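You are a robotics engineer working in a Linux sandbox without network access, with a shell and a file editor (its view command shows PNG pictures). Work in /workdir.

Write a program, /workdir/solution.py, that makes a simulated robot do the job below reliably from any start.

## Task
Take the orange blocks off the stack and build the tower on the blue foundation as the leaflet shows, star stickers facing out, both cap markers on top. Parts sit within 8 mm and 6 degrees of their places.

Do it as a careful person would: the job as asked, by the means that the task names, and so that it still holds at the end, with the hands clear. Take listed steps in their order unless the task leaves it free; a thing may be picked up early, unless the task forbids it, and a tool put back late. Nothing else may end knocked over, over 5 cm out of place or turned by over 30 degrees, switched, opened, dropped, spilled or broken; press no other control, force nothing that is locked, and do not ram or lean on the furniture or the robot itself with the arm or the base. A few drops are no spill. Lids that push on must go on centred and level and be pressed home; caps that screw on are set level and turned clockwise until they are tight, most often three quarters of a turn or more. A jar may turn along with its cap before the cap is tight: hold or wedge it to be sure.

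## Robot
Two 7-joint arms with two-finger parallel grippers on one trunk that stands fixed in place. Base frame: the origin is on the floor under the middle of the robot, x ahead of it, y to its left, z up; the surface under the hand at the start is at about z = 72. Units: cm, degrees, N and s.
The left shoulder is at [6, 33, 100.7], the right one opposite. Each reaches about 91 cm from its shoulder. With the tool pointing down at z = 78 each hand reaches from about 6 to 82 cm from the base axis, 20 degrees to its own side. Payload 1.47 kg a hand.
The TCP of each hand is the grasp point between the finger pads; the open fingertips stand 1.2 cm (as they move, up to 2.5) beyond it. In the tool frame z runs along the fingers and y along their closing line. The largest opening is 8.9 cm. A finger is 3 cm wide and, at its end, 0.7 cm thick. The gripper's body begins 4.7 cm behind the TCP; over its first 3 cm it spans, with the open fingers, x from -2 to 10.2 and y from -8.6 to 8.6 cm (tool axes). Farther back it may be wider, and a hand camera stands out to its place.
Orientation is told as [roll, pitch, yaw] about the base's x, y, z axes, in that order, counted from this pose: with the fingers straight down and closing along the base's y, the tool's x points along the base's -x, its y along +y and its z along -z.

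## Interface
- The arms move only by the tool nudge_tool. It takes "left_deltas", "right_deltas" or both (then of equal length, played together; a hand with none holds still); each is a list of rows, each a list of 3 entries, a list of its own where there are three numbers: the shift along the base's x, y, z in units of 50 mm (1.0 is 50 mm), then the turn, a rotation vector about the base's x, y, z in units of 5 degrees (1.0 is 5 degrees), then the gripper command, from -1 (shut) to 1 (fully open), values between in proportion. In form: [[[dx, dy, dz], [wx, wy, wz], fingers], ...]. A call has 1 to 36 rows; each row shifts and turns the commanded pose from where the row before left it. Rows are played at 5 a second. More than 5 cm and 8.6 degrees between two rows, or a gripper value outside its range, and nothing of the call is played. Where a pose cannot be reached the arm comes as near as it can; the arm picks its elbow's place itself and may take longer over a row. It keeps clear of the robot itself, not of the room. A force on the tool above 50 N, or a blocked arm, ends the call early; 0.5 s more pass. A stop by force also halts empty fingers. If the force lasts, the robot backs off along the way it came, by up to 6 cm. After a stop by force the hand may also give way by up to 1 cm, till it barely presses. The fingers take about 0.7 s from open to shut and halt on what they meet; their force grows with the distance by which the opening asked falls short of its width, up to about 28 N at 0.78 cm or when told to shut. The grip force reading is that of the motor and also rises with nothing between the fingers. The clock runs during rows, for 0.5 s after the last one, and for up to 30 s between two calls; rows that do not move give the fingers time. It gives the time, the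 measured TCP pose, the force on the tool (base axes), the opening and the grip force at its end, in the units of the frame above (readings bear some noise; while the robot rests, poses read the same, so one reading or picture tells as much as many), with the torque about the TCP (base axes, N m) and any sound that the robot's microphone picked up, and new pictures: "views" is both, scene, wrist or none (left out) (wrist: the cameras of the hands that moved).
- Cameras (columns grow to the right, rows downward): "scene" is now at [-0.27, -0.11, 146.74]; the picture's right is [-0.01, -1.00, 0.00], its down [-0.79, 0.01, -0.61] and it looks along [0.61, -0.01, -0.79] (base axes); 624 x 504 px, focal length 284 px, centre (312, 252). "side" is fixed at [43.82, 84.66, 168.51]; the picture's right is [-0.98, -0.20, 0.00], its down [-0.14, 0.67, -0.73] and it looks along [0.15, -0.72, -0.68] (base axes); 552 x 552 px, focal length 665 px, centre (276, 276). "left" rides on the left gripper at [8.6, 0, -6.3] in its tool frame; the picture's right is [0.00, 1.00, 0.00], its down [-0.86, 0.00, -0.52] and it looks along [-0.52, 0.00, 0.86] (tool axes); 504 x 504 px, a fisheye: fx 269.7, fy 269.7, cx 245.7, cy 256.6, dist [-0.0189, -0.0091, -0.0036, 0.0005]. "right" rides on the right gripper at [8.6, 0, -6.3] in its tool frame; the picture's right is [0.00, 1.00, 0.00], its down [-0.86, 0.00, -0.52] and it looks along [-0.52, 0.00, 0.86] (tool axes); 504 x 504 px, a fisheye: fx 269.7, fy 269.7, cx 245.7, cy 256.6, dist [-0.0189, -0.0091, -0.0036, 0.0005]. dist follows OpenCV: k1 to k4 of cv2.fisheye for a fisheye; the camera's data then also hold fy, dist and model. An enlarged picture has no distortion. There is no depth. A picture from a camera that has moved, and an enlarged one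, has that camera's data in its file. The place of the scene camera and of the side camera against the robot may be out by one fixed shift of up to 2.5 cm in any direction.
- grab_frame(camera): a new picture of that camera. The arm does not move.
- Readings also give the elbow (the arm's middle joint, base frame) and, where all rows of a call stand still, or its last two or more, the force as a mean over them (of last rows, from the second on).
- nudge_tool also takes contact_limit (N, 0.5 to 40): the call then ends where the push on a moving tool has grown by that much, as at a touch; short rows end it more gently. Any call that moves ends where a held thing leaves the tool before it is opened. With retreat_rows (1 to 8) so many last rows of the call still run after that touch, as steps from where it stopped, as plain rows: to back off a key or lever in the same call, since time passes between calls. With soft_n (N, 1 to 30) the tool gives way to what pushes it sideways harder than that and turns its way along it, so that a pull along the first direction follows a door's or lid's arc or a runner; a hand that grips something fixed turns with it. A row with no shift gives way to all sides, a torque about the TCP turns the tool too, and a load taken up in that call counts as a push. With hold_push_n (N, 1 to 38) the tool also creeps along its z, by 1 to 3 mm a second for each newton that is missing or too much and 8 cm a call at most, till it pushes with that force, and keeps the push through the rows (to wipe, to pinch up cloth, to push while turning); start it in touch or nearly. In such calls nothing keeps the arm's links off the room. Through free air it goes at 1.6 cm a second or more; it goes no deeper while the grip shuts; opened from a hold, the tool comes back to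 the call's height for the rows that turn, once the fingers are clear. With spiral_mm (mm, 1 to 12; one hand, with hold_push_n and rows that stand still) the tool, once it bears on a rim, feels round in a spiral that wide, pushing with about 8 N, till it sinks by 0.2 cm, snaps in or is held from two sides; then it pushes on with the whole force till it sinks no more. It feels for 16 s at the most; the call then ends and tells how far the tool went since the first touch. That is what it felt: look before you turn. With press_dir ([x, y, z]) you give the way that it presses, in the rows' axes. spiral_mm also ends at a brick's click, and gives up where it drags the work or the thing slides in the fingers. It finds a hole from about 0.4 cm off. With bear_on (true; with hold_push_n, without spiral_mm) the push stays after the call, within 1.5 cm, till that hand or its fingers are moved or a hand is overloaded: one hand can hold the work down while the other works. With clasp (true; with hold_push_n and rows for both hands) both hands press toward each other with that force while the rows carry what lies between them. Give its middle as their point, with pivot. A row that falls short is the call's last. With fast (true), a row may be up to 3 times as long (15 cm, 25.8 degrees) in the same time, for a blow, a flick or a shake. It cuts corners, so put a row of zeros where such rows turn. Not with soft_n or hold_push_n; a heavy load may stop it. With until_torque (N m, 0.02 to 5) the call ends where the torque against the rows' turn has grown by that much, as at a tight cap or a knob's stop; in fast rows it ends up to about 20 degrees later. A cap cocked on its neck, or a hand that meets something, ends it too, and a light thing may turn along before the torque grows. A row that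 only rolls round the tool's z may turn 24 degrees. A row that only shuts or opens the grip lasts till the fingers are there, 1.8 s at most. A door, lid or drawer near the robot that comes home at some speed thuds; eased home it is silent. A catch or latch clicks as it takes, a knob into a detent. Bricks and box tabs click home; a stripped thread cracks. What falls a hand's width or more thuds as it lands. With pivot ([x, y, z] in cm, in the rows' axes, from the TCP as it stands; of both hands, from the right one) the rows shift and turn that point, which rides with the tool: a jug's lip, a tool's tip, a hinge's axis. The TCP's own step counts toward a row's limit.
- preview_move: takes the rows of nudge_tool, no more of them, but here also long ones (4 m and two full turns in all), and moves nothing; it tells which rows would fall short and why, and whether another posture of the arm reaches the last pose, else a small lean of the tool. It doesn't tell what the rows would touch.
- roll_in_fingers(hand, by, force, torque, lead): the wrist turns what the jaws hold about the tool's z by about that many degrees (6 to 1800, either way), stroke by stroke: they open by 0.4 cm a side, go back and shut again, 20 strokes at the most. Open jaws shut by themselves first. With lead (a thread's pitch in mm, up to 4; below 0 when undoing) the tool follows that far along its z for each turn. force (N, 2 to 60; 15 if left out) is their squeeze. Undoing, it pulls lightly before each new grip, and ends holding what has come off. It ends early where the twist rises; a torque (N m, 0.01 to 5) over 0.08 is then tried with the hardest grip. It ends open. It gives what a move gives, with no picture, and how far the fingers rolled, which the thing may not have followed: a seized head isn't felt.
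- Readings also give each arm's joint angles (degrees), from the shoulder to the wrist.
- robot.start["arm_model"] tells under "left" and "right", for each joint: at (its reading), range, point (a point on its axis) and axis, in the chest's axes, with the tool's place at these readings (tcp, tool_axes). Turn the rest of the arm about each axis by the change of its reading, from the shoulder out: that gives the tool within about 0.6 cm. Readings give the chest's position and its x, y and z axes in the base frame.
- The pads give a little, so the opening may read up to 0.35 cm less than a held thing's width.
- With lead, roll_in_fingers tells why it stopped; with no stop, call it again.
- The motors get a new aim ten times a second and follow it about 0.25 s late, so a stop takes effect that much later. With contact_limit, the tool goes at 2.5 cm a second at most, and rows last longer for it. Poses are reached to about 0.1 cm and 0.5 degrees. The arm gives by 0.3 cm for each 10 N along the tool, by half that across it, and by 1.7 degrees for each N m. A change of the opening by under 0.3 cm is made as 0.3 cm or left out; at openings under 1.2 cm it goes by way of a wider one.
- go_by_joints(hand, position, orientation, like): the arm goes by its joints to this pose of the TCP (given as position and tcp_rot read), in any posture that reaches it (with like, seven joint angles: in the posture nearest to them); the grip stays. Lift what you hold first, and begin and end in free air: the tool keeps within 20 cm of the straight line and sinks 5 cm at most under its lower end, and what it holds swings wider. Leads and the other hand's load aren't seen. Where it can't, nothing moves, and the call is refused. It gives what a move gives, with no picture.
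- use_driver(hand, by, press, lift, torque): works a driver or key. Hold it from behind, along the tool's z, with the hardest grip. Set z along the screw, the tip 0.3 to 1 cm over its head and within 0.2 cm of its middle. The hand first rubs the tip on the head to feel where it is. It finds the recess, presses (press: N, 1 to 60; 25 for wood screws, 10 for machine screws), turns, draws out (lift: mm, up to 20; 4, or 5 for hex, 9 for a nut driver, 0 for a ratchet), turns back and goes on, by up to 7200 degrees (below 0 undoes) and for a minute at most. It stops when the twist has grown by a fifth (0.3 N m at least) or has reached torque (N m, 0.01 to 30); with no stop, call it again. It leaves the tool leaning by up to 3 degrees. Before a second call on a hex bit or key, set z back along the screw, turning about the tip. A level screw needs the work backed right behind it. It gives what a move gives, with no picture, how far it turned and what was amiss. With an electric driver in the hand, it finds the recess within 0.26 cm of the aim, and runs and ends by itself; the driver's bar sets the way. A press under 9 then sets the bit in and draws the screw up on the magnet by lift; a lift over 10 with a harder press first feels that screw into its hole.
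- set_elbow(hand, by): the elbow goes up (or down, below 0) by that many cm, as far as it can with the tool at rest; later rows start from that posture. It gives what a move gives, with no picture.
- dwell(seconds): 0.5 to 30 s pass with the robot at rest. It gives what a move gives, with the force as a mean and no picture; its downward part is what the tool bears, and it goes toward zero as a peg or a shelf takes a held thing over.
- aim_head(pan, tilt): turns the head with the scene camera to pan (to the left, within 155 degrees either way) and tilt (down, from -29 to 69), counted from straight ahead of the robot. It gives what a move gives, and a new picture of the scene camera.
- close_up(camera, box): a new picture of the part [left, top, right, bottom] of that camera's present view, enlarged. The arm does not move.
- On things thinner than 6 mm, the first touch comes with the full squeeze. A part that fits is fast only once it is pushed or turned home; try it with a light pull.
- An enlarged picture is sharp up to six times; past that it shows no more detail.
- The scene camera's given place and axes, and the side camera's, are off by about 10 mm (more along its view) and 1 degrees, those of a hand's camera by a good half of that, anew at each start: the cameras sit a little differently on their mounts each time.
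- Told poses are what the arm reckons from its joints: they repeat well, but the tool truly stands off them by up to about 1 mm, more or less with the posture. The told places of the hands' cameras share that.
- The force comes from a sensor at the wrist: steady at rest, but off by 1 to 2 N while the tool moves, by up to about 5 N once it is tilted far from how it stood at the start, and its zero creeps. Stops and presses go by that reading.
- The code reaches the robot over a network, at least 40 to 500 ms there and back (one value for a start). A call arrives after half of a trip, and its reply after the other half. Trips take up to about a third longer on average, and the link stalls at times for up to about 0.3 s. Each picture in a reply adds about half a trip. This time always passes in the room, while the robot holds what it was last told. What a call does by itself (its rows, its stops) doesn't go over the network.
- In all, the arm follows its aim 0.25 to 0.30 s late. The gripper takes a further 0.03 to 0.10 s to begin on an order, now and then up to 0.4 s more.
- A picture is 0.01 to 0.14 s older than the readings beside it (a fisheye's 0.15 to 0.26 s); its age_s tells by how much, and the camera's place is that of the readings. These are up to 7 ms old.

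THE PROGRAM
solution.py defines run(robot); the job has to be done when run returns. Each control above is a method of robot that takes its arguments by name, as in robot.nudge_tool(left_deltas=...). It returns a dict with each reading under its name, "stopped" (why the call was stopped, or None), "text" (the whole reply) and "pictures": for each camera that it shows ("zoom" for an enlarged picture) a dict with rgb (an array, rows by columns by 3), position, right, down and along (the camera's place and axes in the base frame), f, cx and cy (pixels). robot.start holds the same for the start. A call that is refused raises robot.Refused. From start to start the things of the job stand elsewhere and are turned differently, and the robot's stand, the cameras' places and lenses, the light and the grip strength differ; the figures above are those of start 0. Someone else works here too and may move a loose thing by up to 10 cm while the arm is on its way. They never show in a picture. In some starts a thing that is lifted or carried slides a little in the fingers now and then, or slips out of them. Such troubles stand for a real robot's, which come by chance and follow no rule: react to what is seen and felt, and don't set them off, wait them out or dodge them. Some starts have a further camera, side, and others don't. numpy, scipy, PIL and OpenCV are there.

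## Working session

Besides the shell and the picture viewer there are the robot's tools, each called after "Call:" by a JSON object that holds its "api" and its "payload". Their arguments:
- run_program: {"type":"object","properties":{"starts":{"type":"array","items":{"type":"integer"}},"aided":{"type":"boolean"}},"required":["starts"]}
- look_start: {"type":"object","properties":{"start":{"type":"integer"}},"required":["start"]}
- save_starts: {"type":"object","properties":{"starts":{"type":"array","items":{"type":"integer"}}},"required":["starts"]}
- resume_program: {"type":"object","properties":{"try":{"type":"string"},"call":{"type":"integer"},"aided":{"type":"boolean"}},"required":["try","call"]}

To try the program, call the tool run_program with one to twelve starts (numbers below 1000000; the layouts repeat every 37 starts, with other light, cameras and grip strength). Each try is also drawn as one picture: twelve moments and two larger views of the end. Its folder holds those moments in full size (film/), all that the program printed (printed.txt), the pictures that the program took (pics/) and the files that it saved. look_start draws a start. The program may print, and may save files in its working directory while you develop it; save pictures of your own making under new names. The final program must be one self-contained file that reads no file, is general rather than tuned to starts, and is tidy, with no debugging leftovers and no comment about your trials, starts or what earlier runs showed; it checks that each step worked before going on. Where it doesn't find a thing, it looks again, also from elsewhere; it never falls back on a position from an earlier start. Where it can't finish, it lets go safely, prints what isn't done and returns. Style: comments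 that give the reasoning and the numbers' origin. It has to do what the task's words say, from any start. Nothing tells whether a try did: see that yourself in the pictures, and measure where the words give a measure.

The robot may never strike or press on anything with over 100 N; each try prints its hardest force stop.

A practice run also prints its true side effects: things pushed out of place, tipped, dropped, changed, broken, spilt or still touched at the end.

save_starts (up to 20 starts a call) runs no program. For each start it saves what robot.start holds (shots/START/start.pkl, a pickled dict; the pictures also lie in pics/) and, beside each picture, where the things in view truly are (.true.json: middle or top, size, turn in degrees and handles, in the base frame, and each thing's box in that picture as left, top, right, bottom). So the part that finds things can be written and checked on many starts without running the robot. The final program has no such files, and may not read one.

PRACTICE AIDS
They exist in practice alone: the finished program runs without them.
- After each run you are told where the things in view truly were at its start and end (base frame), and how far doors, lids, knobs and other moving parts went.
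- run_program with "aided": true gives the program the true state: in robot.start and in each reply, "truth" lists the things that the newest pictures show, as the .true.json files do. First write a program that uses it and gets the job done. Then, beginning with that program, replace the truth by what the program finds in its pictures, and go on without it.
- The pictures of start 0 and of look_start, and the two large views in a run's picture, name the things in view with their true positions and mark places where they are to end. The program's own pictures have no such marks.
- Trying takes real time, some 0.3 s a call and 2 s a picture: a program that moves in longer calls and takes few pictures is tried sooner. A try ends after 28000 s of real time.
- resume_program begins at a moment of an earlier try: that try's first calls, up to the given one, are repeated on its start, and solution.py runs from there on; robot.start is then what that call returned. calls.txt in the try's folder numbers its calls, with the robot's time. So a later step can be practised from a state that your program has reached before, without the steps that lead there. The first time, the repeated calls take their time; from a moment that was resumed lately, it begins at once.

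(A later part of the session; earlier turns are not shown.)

```bash
cd /workdir && cat src/40_plan.py
```

```text
# ---------------------------------------------------------------- the leaflet, and how to get a part to its place

class Slot:
    """A place in the tower, in the foundation's frame."""

    def __init__(self, name, kind, x, y, layer, yaw=0, starred=False):
        self.name, self.kind, self.starred = name, kind, starred
        self.T = upright(x * PITCH, y * PITCH, PLATE + layer * LAYER, yaw)
        self.period = 360 if starred else 180 if kind == 'block' else 90      # turns that leave the part the same
        self.part = None

    def holds(self, part):
        """Whether a part sits here, to within the task's 8 mm and 6 degrees."""
        if (part.kind, part.starred) != (self.kind, self.starred) or not part.plate or part.plate.kind != 'foundation':
            return False
        miss = inverse(part.plate.T @ self.T) @ part.T
        return np.linalg.norm(miss[:3, 3]) < 0.8 and abs(wrap(yaw_of(miss), self.period)) < 6


def tower_steps():
    """The leaflet's steps 2 to 6, with x to the right and y to the back. Half a turn leaves the tower the same."""
    return [[Slot(f'step 2, block {n + 1}', 'block', x, 0, 0, 90) for n, x in enumerate((-1.5, -0.5, 0.5, 1.5))],
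            [Slot(f'step 3, block {n + 1}', 'block', x, 0.5, 1) for n, x in enumerate((-1, 1))],
            [Slot(f'step 4, block {n + 1}', 'block', x, -0.5, 1) for n, x in enumerate((-1, 1))],
            [Slot('step 5, back starred block', 'block', 0, 0.5, 2, 180, True),
             Slot('step 5, front starred block', 'block', 0, -0.5, 2, 0, True)],
            [Slot('step 6, back cap', 'cap', -0.5, 0.5, 3), Slot('step 6, front cap', 'cap', 0.5, -0.5, 3)]]


UNSEAT = STUD_HEIGHT + 1.2       # a lift that takes a part off its studs, or the fingers off a part
HOVER = STUD_HEIGHT + 1.7        # where a carried part waits over its place, with room for a slide in the fingers
MARGINS = (1.6, 1.1, 0.6)        # room round a carried part: as planned, and what may be given up on the way
RELAY_COST = 10.0                # a set-down on the way weighs about as much as a very steep lean
# A way to hold a part: the tool's pose in the part's frame, and the shift in it that takes the fingers off.
GRIP = np.dtype([('T', float, (4, 4)), ('off', float, 3), ('lean', float), ('width', float), ('opening', float)])


def grips_on(places, depth, leans, width, opening):
    """Grips from both sides at some places: poses whose z points out of the part, and x along the closing line.

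    The hand may lean about that line. A stud tapers, so a leaning pad bears on it with its lowest corner alone,
    and that corner goes to the place. In a hole the corner goes this deep, and the 3 cm wide finger is centred.
    """
    grips = []
    for place, side, lean in itertools.product(places, (0, 180), leans):
        R, angle = turn([lean, 0, 0]) @ turn([0, 0, -90]) @ DOWN, np.radians(abs(lean) + 1e-6)
        aside = np.sign(lean) * (depth * np.tan(angle) - min(depth / np.tan(angle), 3 * np.cos(angle))) / 2
        T = pose(R, (0, aside, -depth) - R @ (-1.5 * np.sign(lean), 0, fingertip(width)))
        grips.append((place @ upright(0, 0, 0, side) @ T, UNSEAT * place[:3, 2], lean, width, opening))
    return np.array(grips, GRIP)


# The jaws close along a block's length, so that its weight does not turn it between the pads.
GRIPS = {
    'block': grips_on([upright(x, 0, LAYER + 0.35) for x in (-PITCH / 2, PITCH / 2)], 0,
                      (-20, -10, 0, 12, 20, 30, 40, 50, 60), STUD_WIDTH, 7.4),
    'cap': grips_on([upright(0, 0, 0, yaw) @ upright((BODY['cap'][0] - CAP_WALL) / 2, 0, BODY['cap'][2])
                     for yaw in (0, 90, 180, 270)], 2.9, (-20, -10, 0, 10, 20, 30, 40), CAP_WALL, 3.4)}


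def stand_off(T, grip):
    """The tool's pose just clear of a part that lies at T."""
    return T @ shifted(grip['T'], grip['off'])


class Spot:
    """Where a part is to be set down: on a plate's studs (pose in the plate's frame) or on the table."""

    def __init__(self, plate, T, tip=0.0, slot=None):
        self.plate, self.local, self.slot = plate, T, slot
        # Beyond the arm's reach a block is brought in tipped up by this angle, its near bottom edge first.
        self.tip = tip

    def seated(self):
        return self.local if self.plate is None else self.plate.T @ self.local

    def released(self):
        edge = upright(-np.sign(self.tip) * BODY['block'][0] / 2, 0, 0)
        return self.seated() @ edge @ pose(turn([0, -self.tip, 0])) @ inverse(edge)

    def receive(self, part):
        """Notes that the part now sits here. Returns the slot that this fills, if any."""
        part.T, part.plate, part.handled = self.seated(), self.plate, True
        if self.slot:
            self.slot.part = part
        return self.slot


class Carry:
    """One hand takes one part, in one grip, to one spot."""

    def __init__(self, hand, part, grip, spot):
        self.hand, self.part, self.grip, self.spot = hand, part, grip, spot
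        self.posture = None          # the joint angles to begin with, at the perch over the part


class Planner:
    def __init__(self, world, reach):
        self.world, self.reach = world, reach
        self.steps = tower_steps()
        self.slots = [slot for step in self.steps for slot in step]
        self.failed = []             # carries that came to nothing; other grips are then preferred

    def recount(self):
        for slot in self.slots:
            slot.part = next((part for part in self.world.parts if slot.holds(part)), None)

    def loose(self, kind):
        """The parts of a kind that are not yet in the tower."""
        return [part for part in self.world.parts if part.kind == kind and part not in [slot.part for slot in self.slots]]

    # ---- one carry

    def sidestep(self, part, T):
        """A small shift away from the parts that stand right beside this pose, to go up or down clear of them."""
        away = np.zeros(2)
        size = np.array(BODY[part.kind][:2]) / 2
        for other in self.world.parts if tilt_of(T) < 30 else ():
            if other is not part and other.kind in GRIPS and abs(other.T[2, 3] - T[2, 3]) < LAYER / 2:
                relative = inverse(T) @ other.T
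                gap = abs(relative[:2, 3]) - size - abs(relative[:2, :2]) @ BODY[other.kind][:2] / 2
                if gap.max() < 1.5 and gap.min() < -2:
                    away[gap.argmax()] -= np.sign(relative[gap.argmax(), 3])
        return np.r_[T[:2, :2] @ np.sign(away) * 1.6, 0]

    def strain(self, hand, part, grips, T, lift, obstacles):
        """For each grip, how near the arm is to its full stretch with the part at pose T; infinite where it won't do."""
        reach, tools, opening = self.reach[hand], T @ grips['T'], grips['opening'].max()
        off, over = T @ shifted(grips['T'], grips['off']), shifted(tools, self.sidestep(part, T) + (0, 0, lift))
        spare = np.min([reach.spare(poses) for poses in (tools, off, raised(tools, lift), over)], 0)
        good = (spare >= 0) & (tools[:, 2, 2] < -0.3)
        for poses in (tools, off) if tilt_of(T) > 5 else (tools,):
            if good.any():
                good[good] = (reach.clear(poses[good], body_points(opening), obstacles, 0.8) &
                              reach.clear(poses[good], finger_points(opening), obstacles, 0.1))
        return np.where(good, np.maximum(3 - spare, 0), np.inf)

    def errand(self, part, grip, held, spot):
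        """For a part held at this pose in the tool frame: the hover beside the spot, the load's hull, the obstacles."""
        hover = shifted(spot.released() @ inverse(held), self.sidestep(part, spot.seated()) + (0, 0, HOVER))
        return hover, np.vstack([hand_points(grip['width']), apply(held, part.skin())]), self.world.obstacles(part)

    def options(self, part, T, spots):
        """Carries of the part from pose T to any of the spots, as (cost, carry), the cheapest first."""
        grips, obstacles, found = GRIPS[part.kind], self.world.obstacles(part), []
        # A block that comes in tipped leans over its near end, so nothing may stand there.
        ends = grid([-BODY['block'][0] / 2, BODY['block'][0] / 2], [0], [LAYER])
        spots = [spot for spot in spots if not spot.plate or (obstacles.leave_room(part, spot.seated()) and (
            not spot.tip or obstacles.lift_needed(apply(spot.released(), ends), 0.05) < 0))]
        # A lean toward the camera's side brings it near to things, and a steep one leaves the pads little hold.
        lean = grips['lean']
        awkward = np.where(lean < 0, 2 - lean / 5, (lean > 0) * 1.5 + lean / 12 + (lean > 50) * 6)
        for hand in HANDS:
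            taking = awkward + self.strain(hand, part, grips, T, UNSEAT, obstacles)
            taking += sum(4 * (grips == carry.grip) for carry in self.failed if (carry.hand, carry.part) == (hand, part))
            usable, taking = grips[np.isfinite(taking)], taking[np.isfinite(taking)]
            for spot in spots if len(usable) else ():
                goal = spot.released()
                cost = taking + self.strain(hand, part, usable, goal, HOVER, obstacles) + 1.5 * abs(spot.tip) + 10 * bool(spot.tip)
                rolls = [self.reach[hand].wrist(P @ usable['T'])[1] % 360 for P in (T, goal)]
                cost = cost + abs(rolls[1] - rolls[0]) / 60 + np.linalg.norm(goal[:2, 3] - T[:2, 3]) / 25
                found += [(cost[k], Carry(hand, part, usable[k], spot)) for k in np.flatnonzero(np.isfinite(cost))]
        return sorted(found, key=lambda option: option[0])

    def works(self, carry, T):
        """Whether the arm gets through the whole carry, from its perch before to its perch after, in some posture."""
        reach, grip, goal = self.reach[carry.hand], carry.grip, carry.spot.released()
        hover, hull, obstacles = self.errand(carry.part, grip, inverse(grip['T']), carry.spot)
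        grasp, release = T @ grip['T'], goal @ grip['T']
        lifted = shifted(grasp, self.sidestep(carry.part, T) + (0, 0, UNSEAT))
        perches = [reach.perch(P, self.world.obstacles()) for P in (grasp, raised(release, 9))]
        ways = [next(reach.routes(perch, stand_off(P, grip), hand_points(grip['opening']), obstacles, 1.0, 3.0), None)
                for perch, P in zip(perches, (T, goal))]
        if ways[0] is None or ways[1] is None:
            return False
        for path in itertools.islice(reach.routes(lifted, hover, hull, obstacles, MARGINS[0], 1.5), 0, 12, 4):
            chain = np.vstack([along(ways[0]), [grasp], along(path), [release], along(ways[1][::-1])])
            carry.posture, room = reach.joints.posture(chain, obstacles)
            if room > 0.3:
                return True
        return False

    def best(self, part, T, spots):
        """The cheapest carry that also has a free path, with its cost."""
        return next(((cost, carry) for cost, carry in self.options(part, T, spots)[:8] if self.works(carry, T)),
                    (np.inf, None))

    # ---- places to set a part down

    def goals(self, slot, tips=(0,)):
        return [Spot(self.world.foundation, slot.T @ upright(0, 0, 0, yaw), tip, slot)
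                for yaw in range(0, 360, slot.period) for tip in tips]

    def resting_spots(self, part):
        """Free studs where a part can wait, other than a place that the leaflet keeps for a part to come."""
        kept = [self.world.foundation.T @ slot.T for slot in self.slots]
        return [Spot(plate, T) for plate, T in self.world.seats(part)
                if min(difference(plate.T @ T, other)[0] for other in kept + [part.T]) > 1]

    def table_spots(self, part, rolls=(0,), yaws=range(0, 360, 45)):
        """Free places on the table, for a part rolled by these angles about its length.

        The table is convex, so it surely lies under the hull of what stands on it.
        """
        feet = np.vstack([apply(other.T, other.skin())[:, :2] for other in self.world.parts
                          if other.plate is None and other.kind != 'leaflet'])
        hull = cv2.convexHull(feet.astype(np.float32))
        obstacles, spots = self.world.obstacles(part), []
        for x, y, roll, yaw in grid(*(np.arange(low, high, 7.0) for low, high in zip(feet.min(0), feet.max(0))), rolls, yaws):
            T = upright(x, y, 0, yaw) @ pose(turn([roll, 0, 0]))
            points = apply(T, part.skin())
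            if obstacles.lift_needed(points * (1, 1, 0) + (0, 0, TABLE + 3.1), 3.0) < 0:
                if all(cv2.pointPolygonTest(hull, point, True) > -1 for point in points[:, :2].tolist()):
                    spots.append(Spot(None, raised(T, TABLE - points[:, 2].min())))
        return spots

    def refuges(self, arm, grip, origin):
        """Spots where an arm could get rid of its load: where it came from, or else the nearest."""
        part, obstacles = arm.load, self.world.obstacles(arm.load)
        spots = sorted(self.resting_spots(part) + self.table_spots(part), key=lambda spot: np.dot(difference(spot.seated(), part.T), (1, 0.2)))
        return [spot for spot in [origin] + spots
                if np.isfinite(self.strain(arm.hand, part, np.array([grip]), spot.seated(), HOVER, obstacles))]

    # ---- the order of the work

    def plan(self, parts, slot):
        """The first carry on the cheapest way of getting any of the parts into the slot, with that way's cost."""
        for tips in ((0,), (4, -4, 8, -8, 12, -12, 16, -16, 20, -20))[:2 if slot.kind == 'block' else 1]:
            spots = self.goals(slot, tips)
            cost, carry = min((self.best(part, part.T, spots) for part in parts), key=lambda option: option[0])
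            relays = []
            for part in parts if cost > RELAY_COST + 5 + 1.5 * tips[0] else ():
                for rest in self.resting_spots(part):
                    second = self.options(part, rest.seated(), spots)
                    first = self.options(part, part.T, [rest]) if second else []
                    if first:
                        relays.append((first[0][0] + second[0][0] + RELAY_COST, part, rest))
            for estimate, part, rest in sorted(relays, key=lambda relay: relay[0])[:10]:
                if estimate < cost:
                    first, second = self.best(part, part.T, [rest]), self.best(part, rest.seated(), spots)
                    if first[0] + second[0] + RELAY_COST < cost:
                        cost, carry = first[0] + second[0] + RELAY_COST, first[1]
            if carry:
                break
        return cost, carry

    def fill(self, slot):
        """The plan for a slot. Parts that were moved before go first, then the stack from the top."""
        rank = {part: 99 if part.plate is not self.world.stack or part.handled else round(part.T[2, 3] / LAYER)
                for part in self.loose(slot.kind)
                if part.starred == slot.starred and not part.astray() and not self.world.covered(part)}
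        for level in sorted(set(rank.values()), reverse=True):
            cost, carry = self.plan([part for part in rank if rank[part] == level], slot)
            if carry:
                return cost, carry
        return np.inf, None

    @contextlib.contextmanager
    def in_thought(self):
        """Whatever is done to the world and the slots in here is undone again."""
        parts = list(self.world.parts)
        saved = [(thing, dict(vars(thing))) for thing in parts + self.slots]
        try:
            yield
        finally:
            self.world.parts = parts
            for thing, state in saved:
                vars(thing).update(state)

    def rehearse(self, order):
        """What it would cost to fill these slots in this order."""
        total = 0.0
        with self.in_thought():
            for slot in order:
                for _ in range(3):
                    cost, carry = self.fill(slot)
                    if carry is None or carry.spot.receive(carry.part):
                        break
                    total += RELAY_COST + 5
                total += min(cost, 100)
        return total

    def rescue(self):
        """A carry that brings a cap out from where the finished tower would hide it, if there is such a cap."""
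        goals = [goal for slot in self.slots if slot.kind == 'cap' and not slot.part for goal in self.goals(slot)]
        for cap in [cap for cap in self.loose('cap') if not cap.astray()]:
            spots = []
            with self.in_thought():
                self.world.parts += [Part('block', self.world.foundation.T @ slot.T) for slot in self.slots
                                     if slot.kind == 'block' and not slot.part]
                if self.best(cap, cap.T, goals)[1] is None:
                    spots = [(self.best(cap, spot.seated(), goals)[0], spot) for spot in self.table_spots(cap, yaws=[0])]
            for cost, spot in sorted(spots, key=lambda option: option[0]):
                turned = [Spot(None, spot.local @ upright(0, 0, 0, yaw)) for yaw in (0, 90, 180, 270)]
                carry = self.best(cap, cap.T, turned)[1] if np.isfinite(cost) else None
                if carry:
                    return carry
        return None

    def tidy(self, part, slot):
        """A carry for a part that lies astray or in the tower's way: into the slot if it belongs there, else aside."""
        if (part.kind, part.starred) == (slot.kind, slot.starred) and tilt_of(part.T) < 40:
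            carry = self.plan([part], slot)[1]
            if carry:
                return carry
        spots = [spot for spot in self.resting_spots(part) if spot.plate is self.world.stack and spot.local[2, 3] < LAYER]
        return self.best(part, part.T, spots + self.table_spots(part))[1]

    def next_carry(self):
        """What to do next, in the leaflet's order; None if the tower stands or no way is found."""
        step = next((step for step in self.steps if not all(slot.part for slot in step)), None)
        if step is None:
            return None
        if not any(slot.part for slot in step) and self.rehearse(step[::-1]) < self.rehearse(step):
            step.reverse()
        slot = next(slot for slot in step if not slot.part)
        strays = [part for kind in GRIPS for part in self.loose(kind)
                  if (part.astray() or part.plate is self.world.foundation) and not self.world.covered(part)]
        for part in sorted(strays, key=lambda part: -part.middle()[2]):
            carry = self.tidy(part, slot)
            if carry:
                return carry
        return (slot.kind == 'block' and self.rescue()) or self.fill(slot)[1]
```

```bash
cd /workdir && cat src/50_job.py
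```

```text
# ---------------------------------------------------------------- the job

def tool_pose(arm, x, y, z, camera_side, lean):
    """The left hand with its camera to that side (a bearing) and its fingers leaning that way; the right mirrors it."""
    side = np.sign(arm.reach.shoulder[1])
    return pose(turn([0, 0, side * camera_side + 180]) @ turn([0, lean, 0]) @ DOWN, (x, side * y, z))


PARKED = (34, 44, 126, -60, 45)          # out of the other arm's way, with the middle of the table in view
# High views of the whole table. The hand turns widely between them, which shows how its camera sits.
ROUND = (PARKED, (42, 44, 124, 120, 0), (44, 44, 124, 0, 35), (44, 16, 124, -40, 40), (46, 8, 124, -90, 0))
OTHER_ROUND = ((30, 58, 124, -30, 35), (54, 52, 124, -80, 25), (58, 30, 124, 30, 25), (56, 10, 124, -60, 20),
               (36, 18, 124, 0, 15))
SLIDE_PER_GAP = 4.0                      # the stud's taper: the jaws close by 1 mm as it slides out by 4 mm
MOST_CARRIES = 45                        # twelve parts, with ample room for relays and mishaps


class Job:
    def __init__(self, robot):
        self.arms = {hand: Arm(robot, hand) for hand in HANDS}
        self.world = World()
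        self.eyes = Eyes(robot, self.world, self.arms)
        self.planner = Planner(self.world, {hand: arm.reach for hand, arm in self.arms.items()})

    # ---- getting about

    def other(self, arm):
        return self.arms[other_hand(arm.hand)]

    def go(self, arm, goal):
        """Takes an empty hand to a pose along a free path."""
        if max(difference(arm.aim, goal)) > 1:
            path = arm.reach.route(arm.angles, arm.aim, goal, hand_points(arm.opening), self.world.obstacles(), 1.0, 3.0)
            if path is None:
                raise Trouble(f'the {arm.hand} hand has no free path')
            arm.follow(path, BRISK)

    def rise(self, arm):
        """Takes an empty hand up over everything; where no path seems free, by feeling its way."""
        perch = arm.reach.perch(arm.aim, self.world.obstacles())
        try:
            self.go(arm, perch)
        except Trouble:
            arm.feel([perch], 10)

    def travel(self, arm, goal, posture=None):
        """Takes an empty hand up, over by its joints, and down to a pose, so that it arrives in a chosen posture."""
        obstacles, joints = self.world.obstacles(), arm.reach.joints
        self.rise(arm)
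        if posture is None:
            posture = joints.postures(arm.reach.perch(goal, obstacles), [0])[0]
        home = joints.postures(tool_pose(arm, 42, 36, 128, 0, 0), [0])[0]
        # A wide swing can be refused, as the tool would stray too far from the straight line; smaller ones are not.
        for stops in ([posture], [(arm.angles + posture) / 2, posture], [home, posture]):
            if all(joints.clear_between(arm.angles, stop, obstacles) and arm.swing(stop) for stop in stops):
                return self.go(arm, goal)
        raise Trouble(f'the {arm.hand} arm cannot change its posture')

    def park(self, arm):
        goal = tool_pose(arm, *PARKED)
        if max(difference(arm.aim, goal)) > 3:
            self.travel(arm, goal)

    def viewpoint(self, arm, T):
        """From just off a part, the hand backs away along its fingers to see more of it, as far as there is room."""
        poses = shifted([T] * 3, np.outer((4.5, 3.0, 1.5), -T[:3, 2]))
        good = (arm.reach.spare(poses) > 0) & arm.reach.clear(poses, body_points(OPEN), self.world.obstacles(), 1.0)
        return poses[good.argmax()] if good.any() else T

    # ---- looking

    def look_round(self, places):
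        views = []
        for arm in self.arms.values():
            self.park(self.other(arm))
            if arm.opening < OPEN:
                self.rise(arm)
                arm.jaws(OPEN)
            for place in places:
                with contextlib.suppress(Trouble):           # the other views will do
                    self.travel(arm, tool_pose(arm, *place))
                    views.append(self.eyes.look(arm))
        return views

    def survey(self, doubtful=()):
        """Looks over the whole table, and again from other places while something does not show."""
        for places in (ROUND, OTHER_ROUND, ROUND):
            views = self.look_round(places)
            doubtful = self.eyes.review(views, doubtful) if self.eyes.calibrated else self.eyes.discover(views)
            if not doubtful:
                break
        self.world.parts = [part for part in self.world.parts if part not in doubtful]
        self.planner.recount()
        for part in doubtful:
            print(f'A {part.kind} is nowhere to be seen.')
        if not self.eyes.calibrated or any(part.kind not in GRIPS for part in doubtful):
            raise GiveUp('the kit was not found')

    def look_close(self, arm):
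        """Views from a hand and from the parked one. Only the first tells exactly where things are for that hand."""
        views = [self.eyes.look(arm), self.eyes.look(self.other(arm))]
        views[1].slack *= 5
        return views

    # ---- one carry

    def take(self, arm, carry):
        """Grips the part and lifts it off its studs."""
        part, grip = carry.part, carry.grip
        self.park(self.other(arm))
        self.rise(arm)
        arm.opening = grip['opening']
        self.travel(arm, self.viewpoint(arm, stand_off(part.T, grip)), carry.posture)
        if abs(arm.gap - arm.opening) > 0.3:
            arm.jaws(arm.opening)
        if not self.eyes.confirm(self.look_close(arm), part):
            raise Trouble(f'a {part.kind} is not where it was')
        touched = arm.feel([stand_off(part.T, grip), part.T @ grip['T']], 7)
        if not touched:
            arm.jaws(0)
        if touched or abs(arm.gap - grip['width']) > 0.45:
            arm.jaws(grip['opening'])
            arm.glide([stand_off(part.T, grip)])
            raise Trouble(f'the grip on a {part.kind} failed')
        sidestep, first_gap = self.planner.sidestep(part, part.T), arm.gap
        arm.load, arm.held, part.plate = part, inverse(arm.T) @ part.T, None
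        arm.glide([raised(arm.aim, UNSEAT)])
        slide = SLIDE_PER_GAP * max(first_gap - arm.gap, 0)
        arm.held = inverse(arm.T) @ raised(part.T, -slide)
        arm.glide([raised(arm.aim, slide), shifted(arm.aim, sidestep + (0, 0, slide))])

    def hover(self, arm, grip, spot):
        """Carries the load to just beside and over the spot, and measures both."""
        part = arm.load
        hover, hull, obstacles = self.planner.errand(part, grip, arm.held, spot)
        paths = (arm.reach.route(arm.angles, arm.aim, hover, hull, obstacles, margin, 1.5) for margin in MARGINS)
        path = next((path for path in paths if path is not None), None)
        if path is None:
            raise Trouble(f'the {part.kind} has no free path')
        arm.follow(path, STEADY)
        views = self.look_close(arm)
        if spot.plate and not self.eyes.confirm(views, spot.plate):
            raise Trouble(f'the {spot.plate.kind} is not where it was')
        if not self.eyes.check_grip(views, arm):
            raise Trouble(f'the {part.kind} has turned in the fingers')

    def put(self, arm, grip, spot):
        """Sets the load down on a spot, lets go, and checks how it stands."""
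        part = arm.load
        # A socket takes a stud from 6 mm off. Should it ride on the stud twice all the same, places round it are tried.
        for offset in ((0, 0), (0, 0), (0.5, 0), (-0.5, 0), (0, 0.5), (0, -0.5)):
            self.hover(arm, grip, spot)
            goal = shifted(spot.released() @ inverse(arm.held), spot.seated()[:3, :2] @ offset)
            touched = arm.feel([raised(goal, HOVER), raised(goal, -0.8)], 5)
            height = arm.T[2, 3] - goal[2, 3]
            if touched and height < STUD_HEIGHT / 2:
                break
            arm.glide([raised(arm.aim, max(HOVER - height, 1))])
        else:
            raise Trouble(f'the {part.kind} does not sit down')
        arm.load = None
        arm.jaws(OPEN if spot.tip else grip['opening'])
        spot.receive(part)
        off = shifted(arm.aim, part.T[:3, :3] @ grip['off'])
        arm.glide([off, self.viewpoint(arm, off)], 1.2)
        if not self.eyes.confirm(self.look_close(arm), part) or (spot.slot and not spot.slot.holds(part)):
            raise Trouble(f'the {part.kind} does not stand as it should')

    def unload(self, arm, grip, origin):
        """Sets a load down that can't go on: on a free spot if there is a way, else gently on whatever is below."""
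        for spot in self.planner.refuges(arm, grip, origin)[:4]:
            if arm.load:
                with contextlib.suppress(Trouble):
                    self.put(arm, grip, spot)
        if arm.load:
            with contextlib.suppress(Trouble):
                arm.feel([raised(arm.aim, TABLE - arm.aim[2, 3])], 5)
            arm.load = None
            arm.jaws(grip['opening'])

    def carry_out(self, carry):
        arm, part = self.arms[carry.hand], carry.part
        origin = Spot(part.plate, inverse(part.plate.T) @ part.T if part.plate else part.T)
        try:
            self.take(arm, carry)
            self.put(arm, carry.grip, carry.spot)
        except Trouble as trouble:
            print(f'Looking again, as {trouble}.')
            self.planner.failed.append(carry)
            if arm.load:
                self.unload(arm, carry.grip, origin)
            self.survey([part])

    def build(self):
        """Works till a look over the whole table leaves nothing more to do."""
        self.survey()
        for _ in range(MOST_CARRIES):
            carry = self.planner.next_carry()
            if carry is None:
                self.survey()
                carry = self.planner.next_carry()
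                if carry is None:
                    return
            self.carry_out(carry)


def run(robot):
    job = Job(robot)
    try:
        job.build()
    except (GiveUp, Trouble, robot.Refused) as why:
        print(f'Stopping, as {why}.')
    for arm in job.arms.values():
        with contextlib.suppress(Trouble, robot.Refused):
            job.park(arm)
    undone = [slot.name for slot in job.planner.slots if not slot.part]
    print('Not done: ' + '; '.join(undone) + '.' if undone else 'The tower stands as the leaflet shows.')
```

```bash
cd /workdir && cat src/30_view.py src/32_fit.py
```

```text
# ---------------------------------------------------------------- pictures

# What a pixel shows. PALE is a dull orange, as under a highlight; BLIND is the robot itself or the lens's rim.
OTHER, ORANGE, BLUE, PURPLE, RED, DARK, PALE, BLIND = range(8)
COLOUR = {'block': ORANGE, 'cap': PURPLE, 'foundation': BLUE, 'stack': RED, 'leaflet': OTHER}


def classify(rgb):
    """The colour class of each pixel. Wood has the blocks' hue but at most two thirds of their saturation."""
    hue, saturation, value = cv2.split(cv2.cvtColor(cv2.blur(rgb, (3, 3)), cv2.COLOR_RGB2HSV))
    vivid = saturation > 0.93 - (value - 40) * 0.0018         # a dark pixel needs more, as wood too is richer in the shade
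    return np.select([(hue > 195) & (hue < 242) & (saturation > 0.35) & (value > 24),
                      (hue >= 242) & (hue < 330) & (saturation > 0.35) & (value > 16),
                      value < 32,
                      (hue > 17) & (hue < 45) & vivid,
                      ((hue <= 17) | (hue > 345)) & (saturation > 0.45),
                      (hue > 17) & (hue < 28) & (saturation > 0.3) & (value > 150)],
                     [BLUE, PURPLE, DARK, ORANGE, RED, PALE], OTHER).astype(np.uint8)


def hand_boxes(gap):
    """Boxes round the fingers, their links, the gripper's body and the wrist, in the tool frame."""
    spans = [((-2.4, 2.4), (-5.4, 5.4), (-12, -4.3)), ((-5.5, 10.5), (-5, 5), (-30, -9))]
    for side in (-1, 1):
        spans += [((-1.8, 1.8), side * (gap / 2 + np.array([-0.2, 1.6])), (-3.5, fingertip(gap) + 0.3)),
                  ((-1.8, 1.8), side * (gap / 2 + np.array([-0.6, 3.4])), (-7, -2.0))]
    spans = np.array(spans)
    return spans.mean(2), abs(np.diff(spans)[..., 0]) / 2


def enter(T, boxes, origin, rays):
    """How far each ray goes till it enters one of the boxes (middles, half sizes) at pose T; infinite if it misses."""
    middles, halves = boxes
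    origin, rays = (origin - T[:3, 3]) @ T[:3, :3], np.float32(rays @ T[:3, :3])
    line, size = middles[0] - origin, np.linalg.norm(abs(middles - middles[0]) + halves, axis=1).max()
    toward = np.maximum(rays @ line, 0) ** 2 > line @ line - size ** 2
    aimed = rays[toward, None] + np.float32(1e-9)
    middle, half = np.float32(middles - origin) / aimed, np.float32(halves) / abs(aimed)
    near, far = (middle - half).max(2), (middle + half).min(2)
    distance = np.full(len(rays), np.inf)
    distance[toward] = np.where((near < far) & (near > 0), near, np.inf).min(1)
    return distance


def cast(parts, origin, rays):
    """How far each ray goes till it meets one of the parts, and that part's colour."""
    distances = np.array([np.full(len(rays), np.inf)] + [enter(part.T, part.boxes(), origin, rays) for part in parts])
    return distances.min(0), np.array([OTHER] + [COLOUR[part.kind] for part in parts])[distances.argmin(0)]


class Camera:
    """A hand's fisheye camera: its lens, and how it sits on its mount."""

    def __init__(self, picture):
        self.focal, self.centre = np.float32([picture['f'], picture['fy']]), np.float32([picture['cx'], picture['cy']])
        self.angles = np.linspace(0, 1.4, 200)                # radians off the axis ...
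        self.radii = self.angles * np.polyval([*picture['dist'][::-1], 1], self.angles ** 2)     # ... and in the picture
        self.size = picture['rgb'].shape[1::-1]
        # Maps of a whole picture are worked out for every other row and column only.
        self.coarse = self.rays(grid(*(np.arange(0.5, n, 2) for n in self.size[::-1]))[:, ::-1])
        self.mount = np.eye(4)       # from the told place to the true one

    def rays(self, pixels):
        flat = (pixels - self.centre) / self.focal
        radius = np.linalg.norm(flat, axis=-1, keepdims=True) + 1e-9
        angle = np.interp(radius, self.radii, self.angles)
        return np.concatenate([flat / radius * np.sin(angle), np.cos(angle)], -1)

    def pixels(self, points):
        aside = np.hypot(points[..., 0], points[..., 1]) + 1e-9
        radius = np.interp(np.arctan2(aside, points[..., 2]), self.angles, self.radii)
        return points[..., :2] * (radius / aside)[..., None] * self.focal + self.centre

    def filled(self, values):
        """A map of the whole picture from values for the coarse rays."""
        return cv2.resize(np.float32(values).reshape(self.size[1] // 2, -1), self.size, interpolation=cv2.INTER_NEAREST)

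    def index(self, pixels):
        """Rows and columns of pixels; those off the picture become its blind corner."""
        columns, rows = np.moveaxis(np.int32(pixels + 0.5), -1, 0)
        inside = (columns > 0) & (rows > 0) & (columns < self.size[0]) & (rows < self.size[1])
        return rows * inside, columns * inside


class View:
    """One picture of a hand camera, with the camera's pose (x right, y down, z along its view)."""
    FIELD = np.radians(62)           # the lens's black rim begins this far off its axis

    def __init__(self, picture, camera, arm, other):
        self.camera = camera
        self.slack = 0.06            # the cm and degrees by which an arm may stand off its told pose
        axes = Rotation.from_matrix(np.transpose([picture[axis] for axis in ('right', 'down', 'along')]))
        self.T = pose(axes.as_matrix(), picture['position']) @ camera.mount
        self.rgb = np.float32(picture['rgb'])
        self.smooth = cv2.GaussianBlur(self.rgb, (0, 0), 0.9)
        self.grain = np.median(np.linalg.norm(np.diff(self.smooth, axis=0), axis=2))      # the slope on a plain surface
        self.classes = classify(self.rgb)
        links, radii = other.reach.joints.balls(other.angles)
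        hidden = camera.coarse[:, 2] < np.cos(self.FIELD)
        for T, boxes in ((arm.T, hand_boxes(arm.gap)), (other.T, hand_boxes(other.gap)),
                         (np.eye(4), (links, np.outer(radii, [0.8] * 3)))):
            hidden |= np.isfinite(enter(T, boxes, self.T[:3, 3], camera.coarse @ self.T[:3, :3].T))
        self.classes[camera.filled(hidden) > 0] = BLIND

    def project(self, points):
        return self.camera.pixels((points - self.T[:3, 3]) @ self.T[:3, :3])

    def classes_at(self, pixels):
        return self.classes[self.camera.index(pixels)]

    def render(self, parts):
        """Maps of the distance and the colour of the part that each pixel should show."""
        return map(self.camera.filled, cast(parts, self.T[:3, 3], self.camera.coarse @ self.T[:3, :3].T))


# ---------------------------------------------------------------- fitting the known shapes to pictures

STICKER_END, STICKER_WRAP = 1.2, 1.75    # the sticker stops this short of a block's ends, and laps over its top
STUD_TOP = 4.85
SHADING = 0.3                            # the trust in an edge that shows by its shading alone
EDGE = np.dtype([('point', float, 3), ('along', float, 3), ('faces', float, (2, 3)), ('radius', float),
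                 ('colour', int), ('trust', float), ('tag', int)])


def box_edges(middle, half, radius, corner, colour, trust, tag=0):
    """Points 1 cm apart on a box's edges, up to its round corners. Each lies on the axis of the edge's rounding."""
    rows = []
    for axis, signs in itertools.product(range(3), grid([-1, 1], [-1, 1])):
        along, faces = np.eye(3)[axis], np.delete(np.eye(3), axis, 0) * signs[:, None]
        reach = max(half[axis] - corner, 0)
        rows += [(middle + faces.sum(0) * (np.array(half) - radius) + along * s, along, faces, radius, colour, trust, tag + (2 if axis == 2 else int(faces[1, 2] < 0)))
                 for s in np.linspace(-reach, reach, int(2 * reach) + 2)]
    return np.array(rows, EDGE)


def upper(edges):
    return edges[edges['faces'][:, 1, 2] > 0]


def drawn(edges):
    """The edges round a box's top as lines on its surface, which show from any side."""
    lines = upper(edges)
    lines['faces'][:, 1] = lines['faces'][:, 0]
    return lines


def edges_of(kind, starred):
    half, colour = np.array(BODY[kind]) / 2, COLOUR[kind]
    middle = half * (0, 0, 1)
    if kind in ('block', 'cap'):
        edges = box_edges(middle, half, 0.4 if kind == 'block' else 0.6, 0.9, colour, 1.0)
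    else:                            # a plate's sides are black, so its colour ends all round its top
        edges = drawn(box_edges(middle, half - (0.08, 0.08, 0), 0.0, 2.0, colour, 1.0))
    if kind == 'cap':                # its mouth shows only as a shadow's edge
        mouth = box_edges(middle, half - (CAP_WALL, CAP_WALL, 0), 0.0, 0.7, OTHER, 1.0, 30)
        edges = np.concatenate([edges, drawn(mouth)])
    if kind in ('block', 'cap'):     # so do the sockets, once a part has fallen over
        socket = np.array([SOCKET, SOCKET, 0]) / 2
        edges = np.concatenate([edges] + [drawn(box_edges(hole, socket, 0.0, 1.0, OTHER, 1.0, 40))
                                          for hole in Part(kind, None).sockets()])
    if starred:                      # on the sticker's side the orange ends where the sticker laps over the top
        lap = drawn(box_edges(middle, half - (STICKER_END, STICKER_WRAP, 0), 0.0, 0.5, colour, 0.7, 20))
        edges = np.concatenate([edges[(edges['faces'][:, :, 1] >= 0).all(1) | (edges['radius'] == 0)], lap[lap['faces'][:, 0, 1] < 0]])
    stud = np.array([STUD_TOP, STUD_TOP, STUD_HEIGHT]) / 2
    return np.concatenate([edges] + [upper(box_edges(foot + stud * (0, 0, 1), stud, 0.4, 1.1, colour, 0.7, 10))
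                                     for foot in Part(kind, None).studs()])


EDGES = {(kind, starred): edges_of(kind, starred) for kind in BODY for starred in (False, True)}
MARK = np.dtype([('point', float, 3), ('radius', float), ('normal', float, 3), ('pixel_size', float), ('trust', float), ('hoped', float),
                 ('tag', int), ('pixel', float, 2), ('alike', bool), ('offset', float), ('peak', float)])


def outline(view, part, parts):
    """The edges of a part that show in a view: each with its pixel, its outward way there, and what lies behind it."""
    edges = EDGES[part.kind, part.starred]
    origin = apply(inverse(part.T), [view.T[:3, 3]])[0]
    out = np.cross(edges['along'], edges['point'] - origin)
    out /= np.linalg.norm(out, axis=1, keepdims=True) + 1e-9
    facing = np.einsum('nk,nfk->nf', out, edges['faces'])
    out *= np.sign(facing.sum(1, keepdims=True))
    points = apply(part.T, edges['point'] + out * edges['radius'][:, None])
    pixels = view.project(points)
    height = (origin[2] - edges['point'][:, 2]) * np.where(edges['point'][:, 2] > 0, 1, -1)     # over a line's face
    shown = (facing.prod(1) > 0) & ((edges['radius'] > 0) | (height > 1))
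    shown &= view.classes_at(pixels) != BLIND
    edges, points, pixels, out = edges[shown], points[shown], pixels[shown], out[shown] @ part.T[:3, :3].T
    rays = points + 0.35 * out - view.T[:3, 3]                # rays that pass just outside the edges
    distance = np.linalg.norm(rays, axis=1)
    reached, behind = cast(parts, view.T[:3, 3], rays / distance[:, None])
    tangent = view.project(points + 0.05 * edges['along'] @ part.T[:3, :3].T) - pixels
    across = tangent[:, ::-1] * (1, -1) / (np.linalg.norm(tangent, axis=1, keepdims=True) + 1e-9)
    across *= np.sign(np.sum(across * (view.project(points + 0.05 * out) - pixels), 1, keepdims=True))
    alike = np.where(edges['radius'] > 0, behind == edges['colour'], edges['colour'] == OTHER)
    shown = (reached > distance - 1.0) & ~(alike & (edges['faces'][:, 1, 2] < 0))     # a joint between layers hardly shows
    return edges[shown], pixels[shown], across[shown], distance[shown], alike[shown]


def measure(view, part, parts, reach):
    """Looks for a part's edges in a view, within reach (cm) of where they should be.

    An edge is the steepest change of colour where the part's colour ends. Before something of the same colour
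    only the shading changes, which is trusted less. Each find is a plane through the camera that touches the edge.
    """
    edges, pixels, across, distance, alike = outline(view, part, parts)
    if not len(edges):
        return np.zeros(0, MARK)
    pixel_size = distance / view.camera.focal[0]
    step = np.maximum(reach / pixel_size / 10, 0.7)
    steps = np.arange(-15, 16)
    line = pixels[:, None] + (step[:, None] * steps)[..., None] * across[:, None]
    classes = view.classes_at(line)
    profile = cv2.remap(view.smooth, np.float32(line), None, cv2.INTER_LINEAR)
    slope = np.linalg.norm(np.gradient(profile, axis=1), axis=2)
    own = classes == edges['colour'][:, None]
    foreign = ~own & (classes != BLIND) & ((classes != PALE) | (edges['colour'][:, None] != ORANGE))
    side = np.array([0, 1, 1, 1, 0, 0, 0, 0, 0, 0, 0]) / 3
    ends = ndimage.correlate1d(1.0 * own, side, 1) * ndimage.correlate1d(1.0 * foreign, side[::-1], 1) > 0.6
    trust = np.where(ends & ~alike[:, None], 1, SHADING)
    peaks = (slope == ndimage.maximum_filter1d(slope, 3, 1)) & (slope > (1 + 2 * view.grain) * np.sqrt(step[:, None])) & (abs(steps) <= 10)
    peaks &= ~ndimage.maximum_filter1d(classes == BLIND, 5, 1)
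    strength = peaks * np.sqrt(slope) * trust * (1 - 0.005 * steps ** 2)
    best = np.clip(strength.argmax(1), 1, len(steps) - 2)
    before, peak, after = np.take_along_axis(slope, best[:, None] + (-1, 0, 1), 1).T
    offset = step * (steps[best] + np.clip((before - after) / (2 * (before - 2 * peak + after) - 1e-6), -0.5, 0.5))
    found = pixels + offset[:, None] * across
    rays = view.camera.rays(found)
    normal = np.cross(rays, edges['along'] @ part.T[:3, :3].T @ view.T[:3, :3])
    normal *= np.sign(np.sum(normal * (view.camera.rays(found + across) - rays), 1, keepdims=True))
    marks = np.zeros(len(edges), MARK)
    marks['point'], marks['radius'], marks['pixel_size'] = edges['point'], edges['radius'], pixel_size
    marks['normal'] = normal / (np.linalg.norm(normal, axis=1, keepdims=True) + 1e-9)
    marks['hoped'] = edges['trust'] * np.where(alike, SHADING, 1)
    marks['trust'] = edges['trust'] * (trust * peaks)[np.arange(len(best)), best]
    marks['tag'], marks['pixel'], marks['alike'], marks['offset'], marks['peak'] = edges['tag'], found, alike, offset, peak
    return marks


def misses(view, part, marks):
    """By how much (cm) the part stands out beyond each found edge, and the edge's point and normal in the room."""
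    points, normals = apply(part.T, marks['point']), marks['normal'] @ view.T[:3, :3].T
    return np.sum((points - view.T[:3, 3]) * normals, 1) + marks['radius'], points, normals


class Freedom:
    """Leave for some parts or views to move, by about these cm and degrees along and about the axes of a frame.

    Without a frame each moves in its own, as all views of one camera do when it sits off on its mount.
    """

    def __init__(self, things, spread, frame=None):
        self.things, self.spread, self.frame = things, np.array(spread, float), frame
        self.amount = np.zeros(6)    # in units of the spread

    def motion(self):
        change = self.amount * self.spread
        return pose(turn(change[3:]), change[:3])

    def effect(self, thing):
        """The shift and turn about the room's origin that one unit of each amount gives the thing."""
        frame = thing.T if self.frame is None else self.frame
        axes = frame[:3, :3]
        effect = np.block([[axes, np.cross(frame[:3, 3], axes.T).T], [np.zeros((3, 3)), axes]])
        return effect * self.spread * np.repeat([1, np.pi / 180], 3)


def adjust(pairs, parts, freedoms, reaches):
    """Uses the freedoms to lay the fitted parts' edges on those in the views, looking less far round each time."""
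    first = {thing: thing.T for freedom in freedoms for thing in freedom.things}
    for reach in reaches:
        found = [(view, part, measure(view, part, parts, reach)) for view, part in pairs]
        for _ in range(3):
            effects = {thing: np.hstack([freedom.effect(thing) if thing in freedom.things else np.zeros((6, 6))
                                         for freedom in freedoms]) for thing in {*itertools.chain(*pairs)}}
            matrix, pull = np.eye(6 * len(freedoms)), -np.concatenate([freedom.amount for freedom in freedoms])
            for view, part, marks in found:
                miss, points, normals = misses(view, part, marks)
                # Neighbouring finds err together, so each counts as if it were good to a pixel and a millimetre only.
                noise = marks['pixel_size'] + 0.1
                weight = (marks['trust'] / noise) ** 2 / (1 + (miss / (marks['pixel_size'] + reach / 5)) ** 2) ** 2
                slopes, effect = np.c_[normals, np.cross(points, normals)], effects[part] - effects[view]
                matrix += effect.T @ (slopes.T * weight @ slopes) @ effect
                pull -= effect.T @ (slopes.T @ (weight * miss))
            for freedom, change in zip(freedoms, np.linalg.solve(matrix, pull).reshape(-1, 6)):
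                freedom.amount += change
            for thing, T in first.items():
                for freedom in freedoms:
                    if thing in freedom.things:
                        frame = T if freedom.frame is None else freedom.frame
                        T = frame @ freedom.motion() @ inverse(frame) @ T
                thing.T = T
    return found


def agreement(found, parts):
    """The share of these parts' edges that were found where they now lie, and how much edge was looked for."""
    got = hoped = 0.0
    for view, part, marks in found:
        if part in parts:
            got += marks['trust'] @ (abs(misses(view, part, marks)[0]) < 0.12 + marks['pixel_size'])
            hoped += marks['hoped'].sum()
    return got / (hoped + 1e-9), hoped
```

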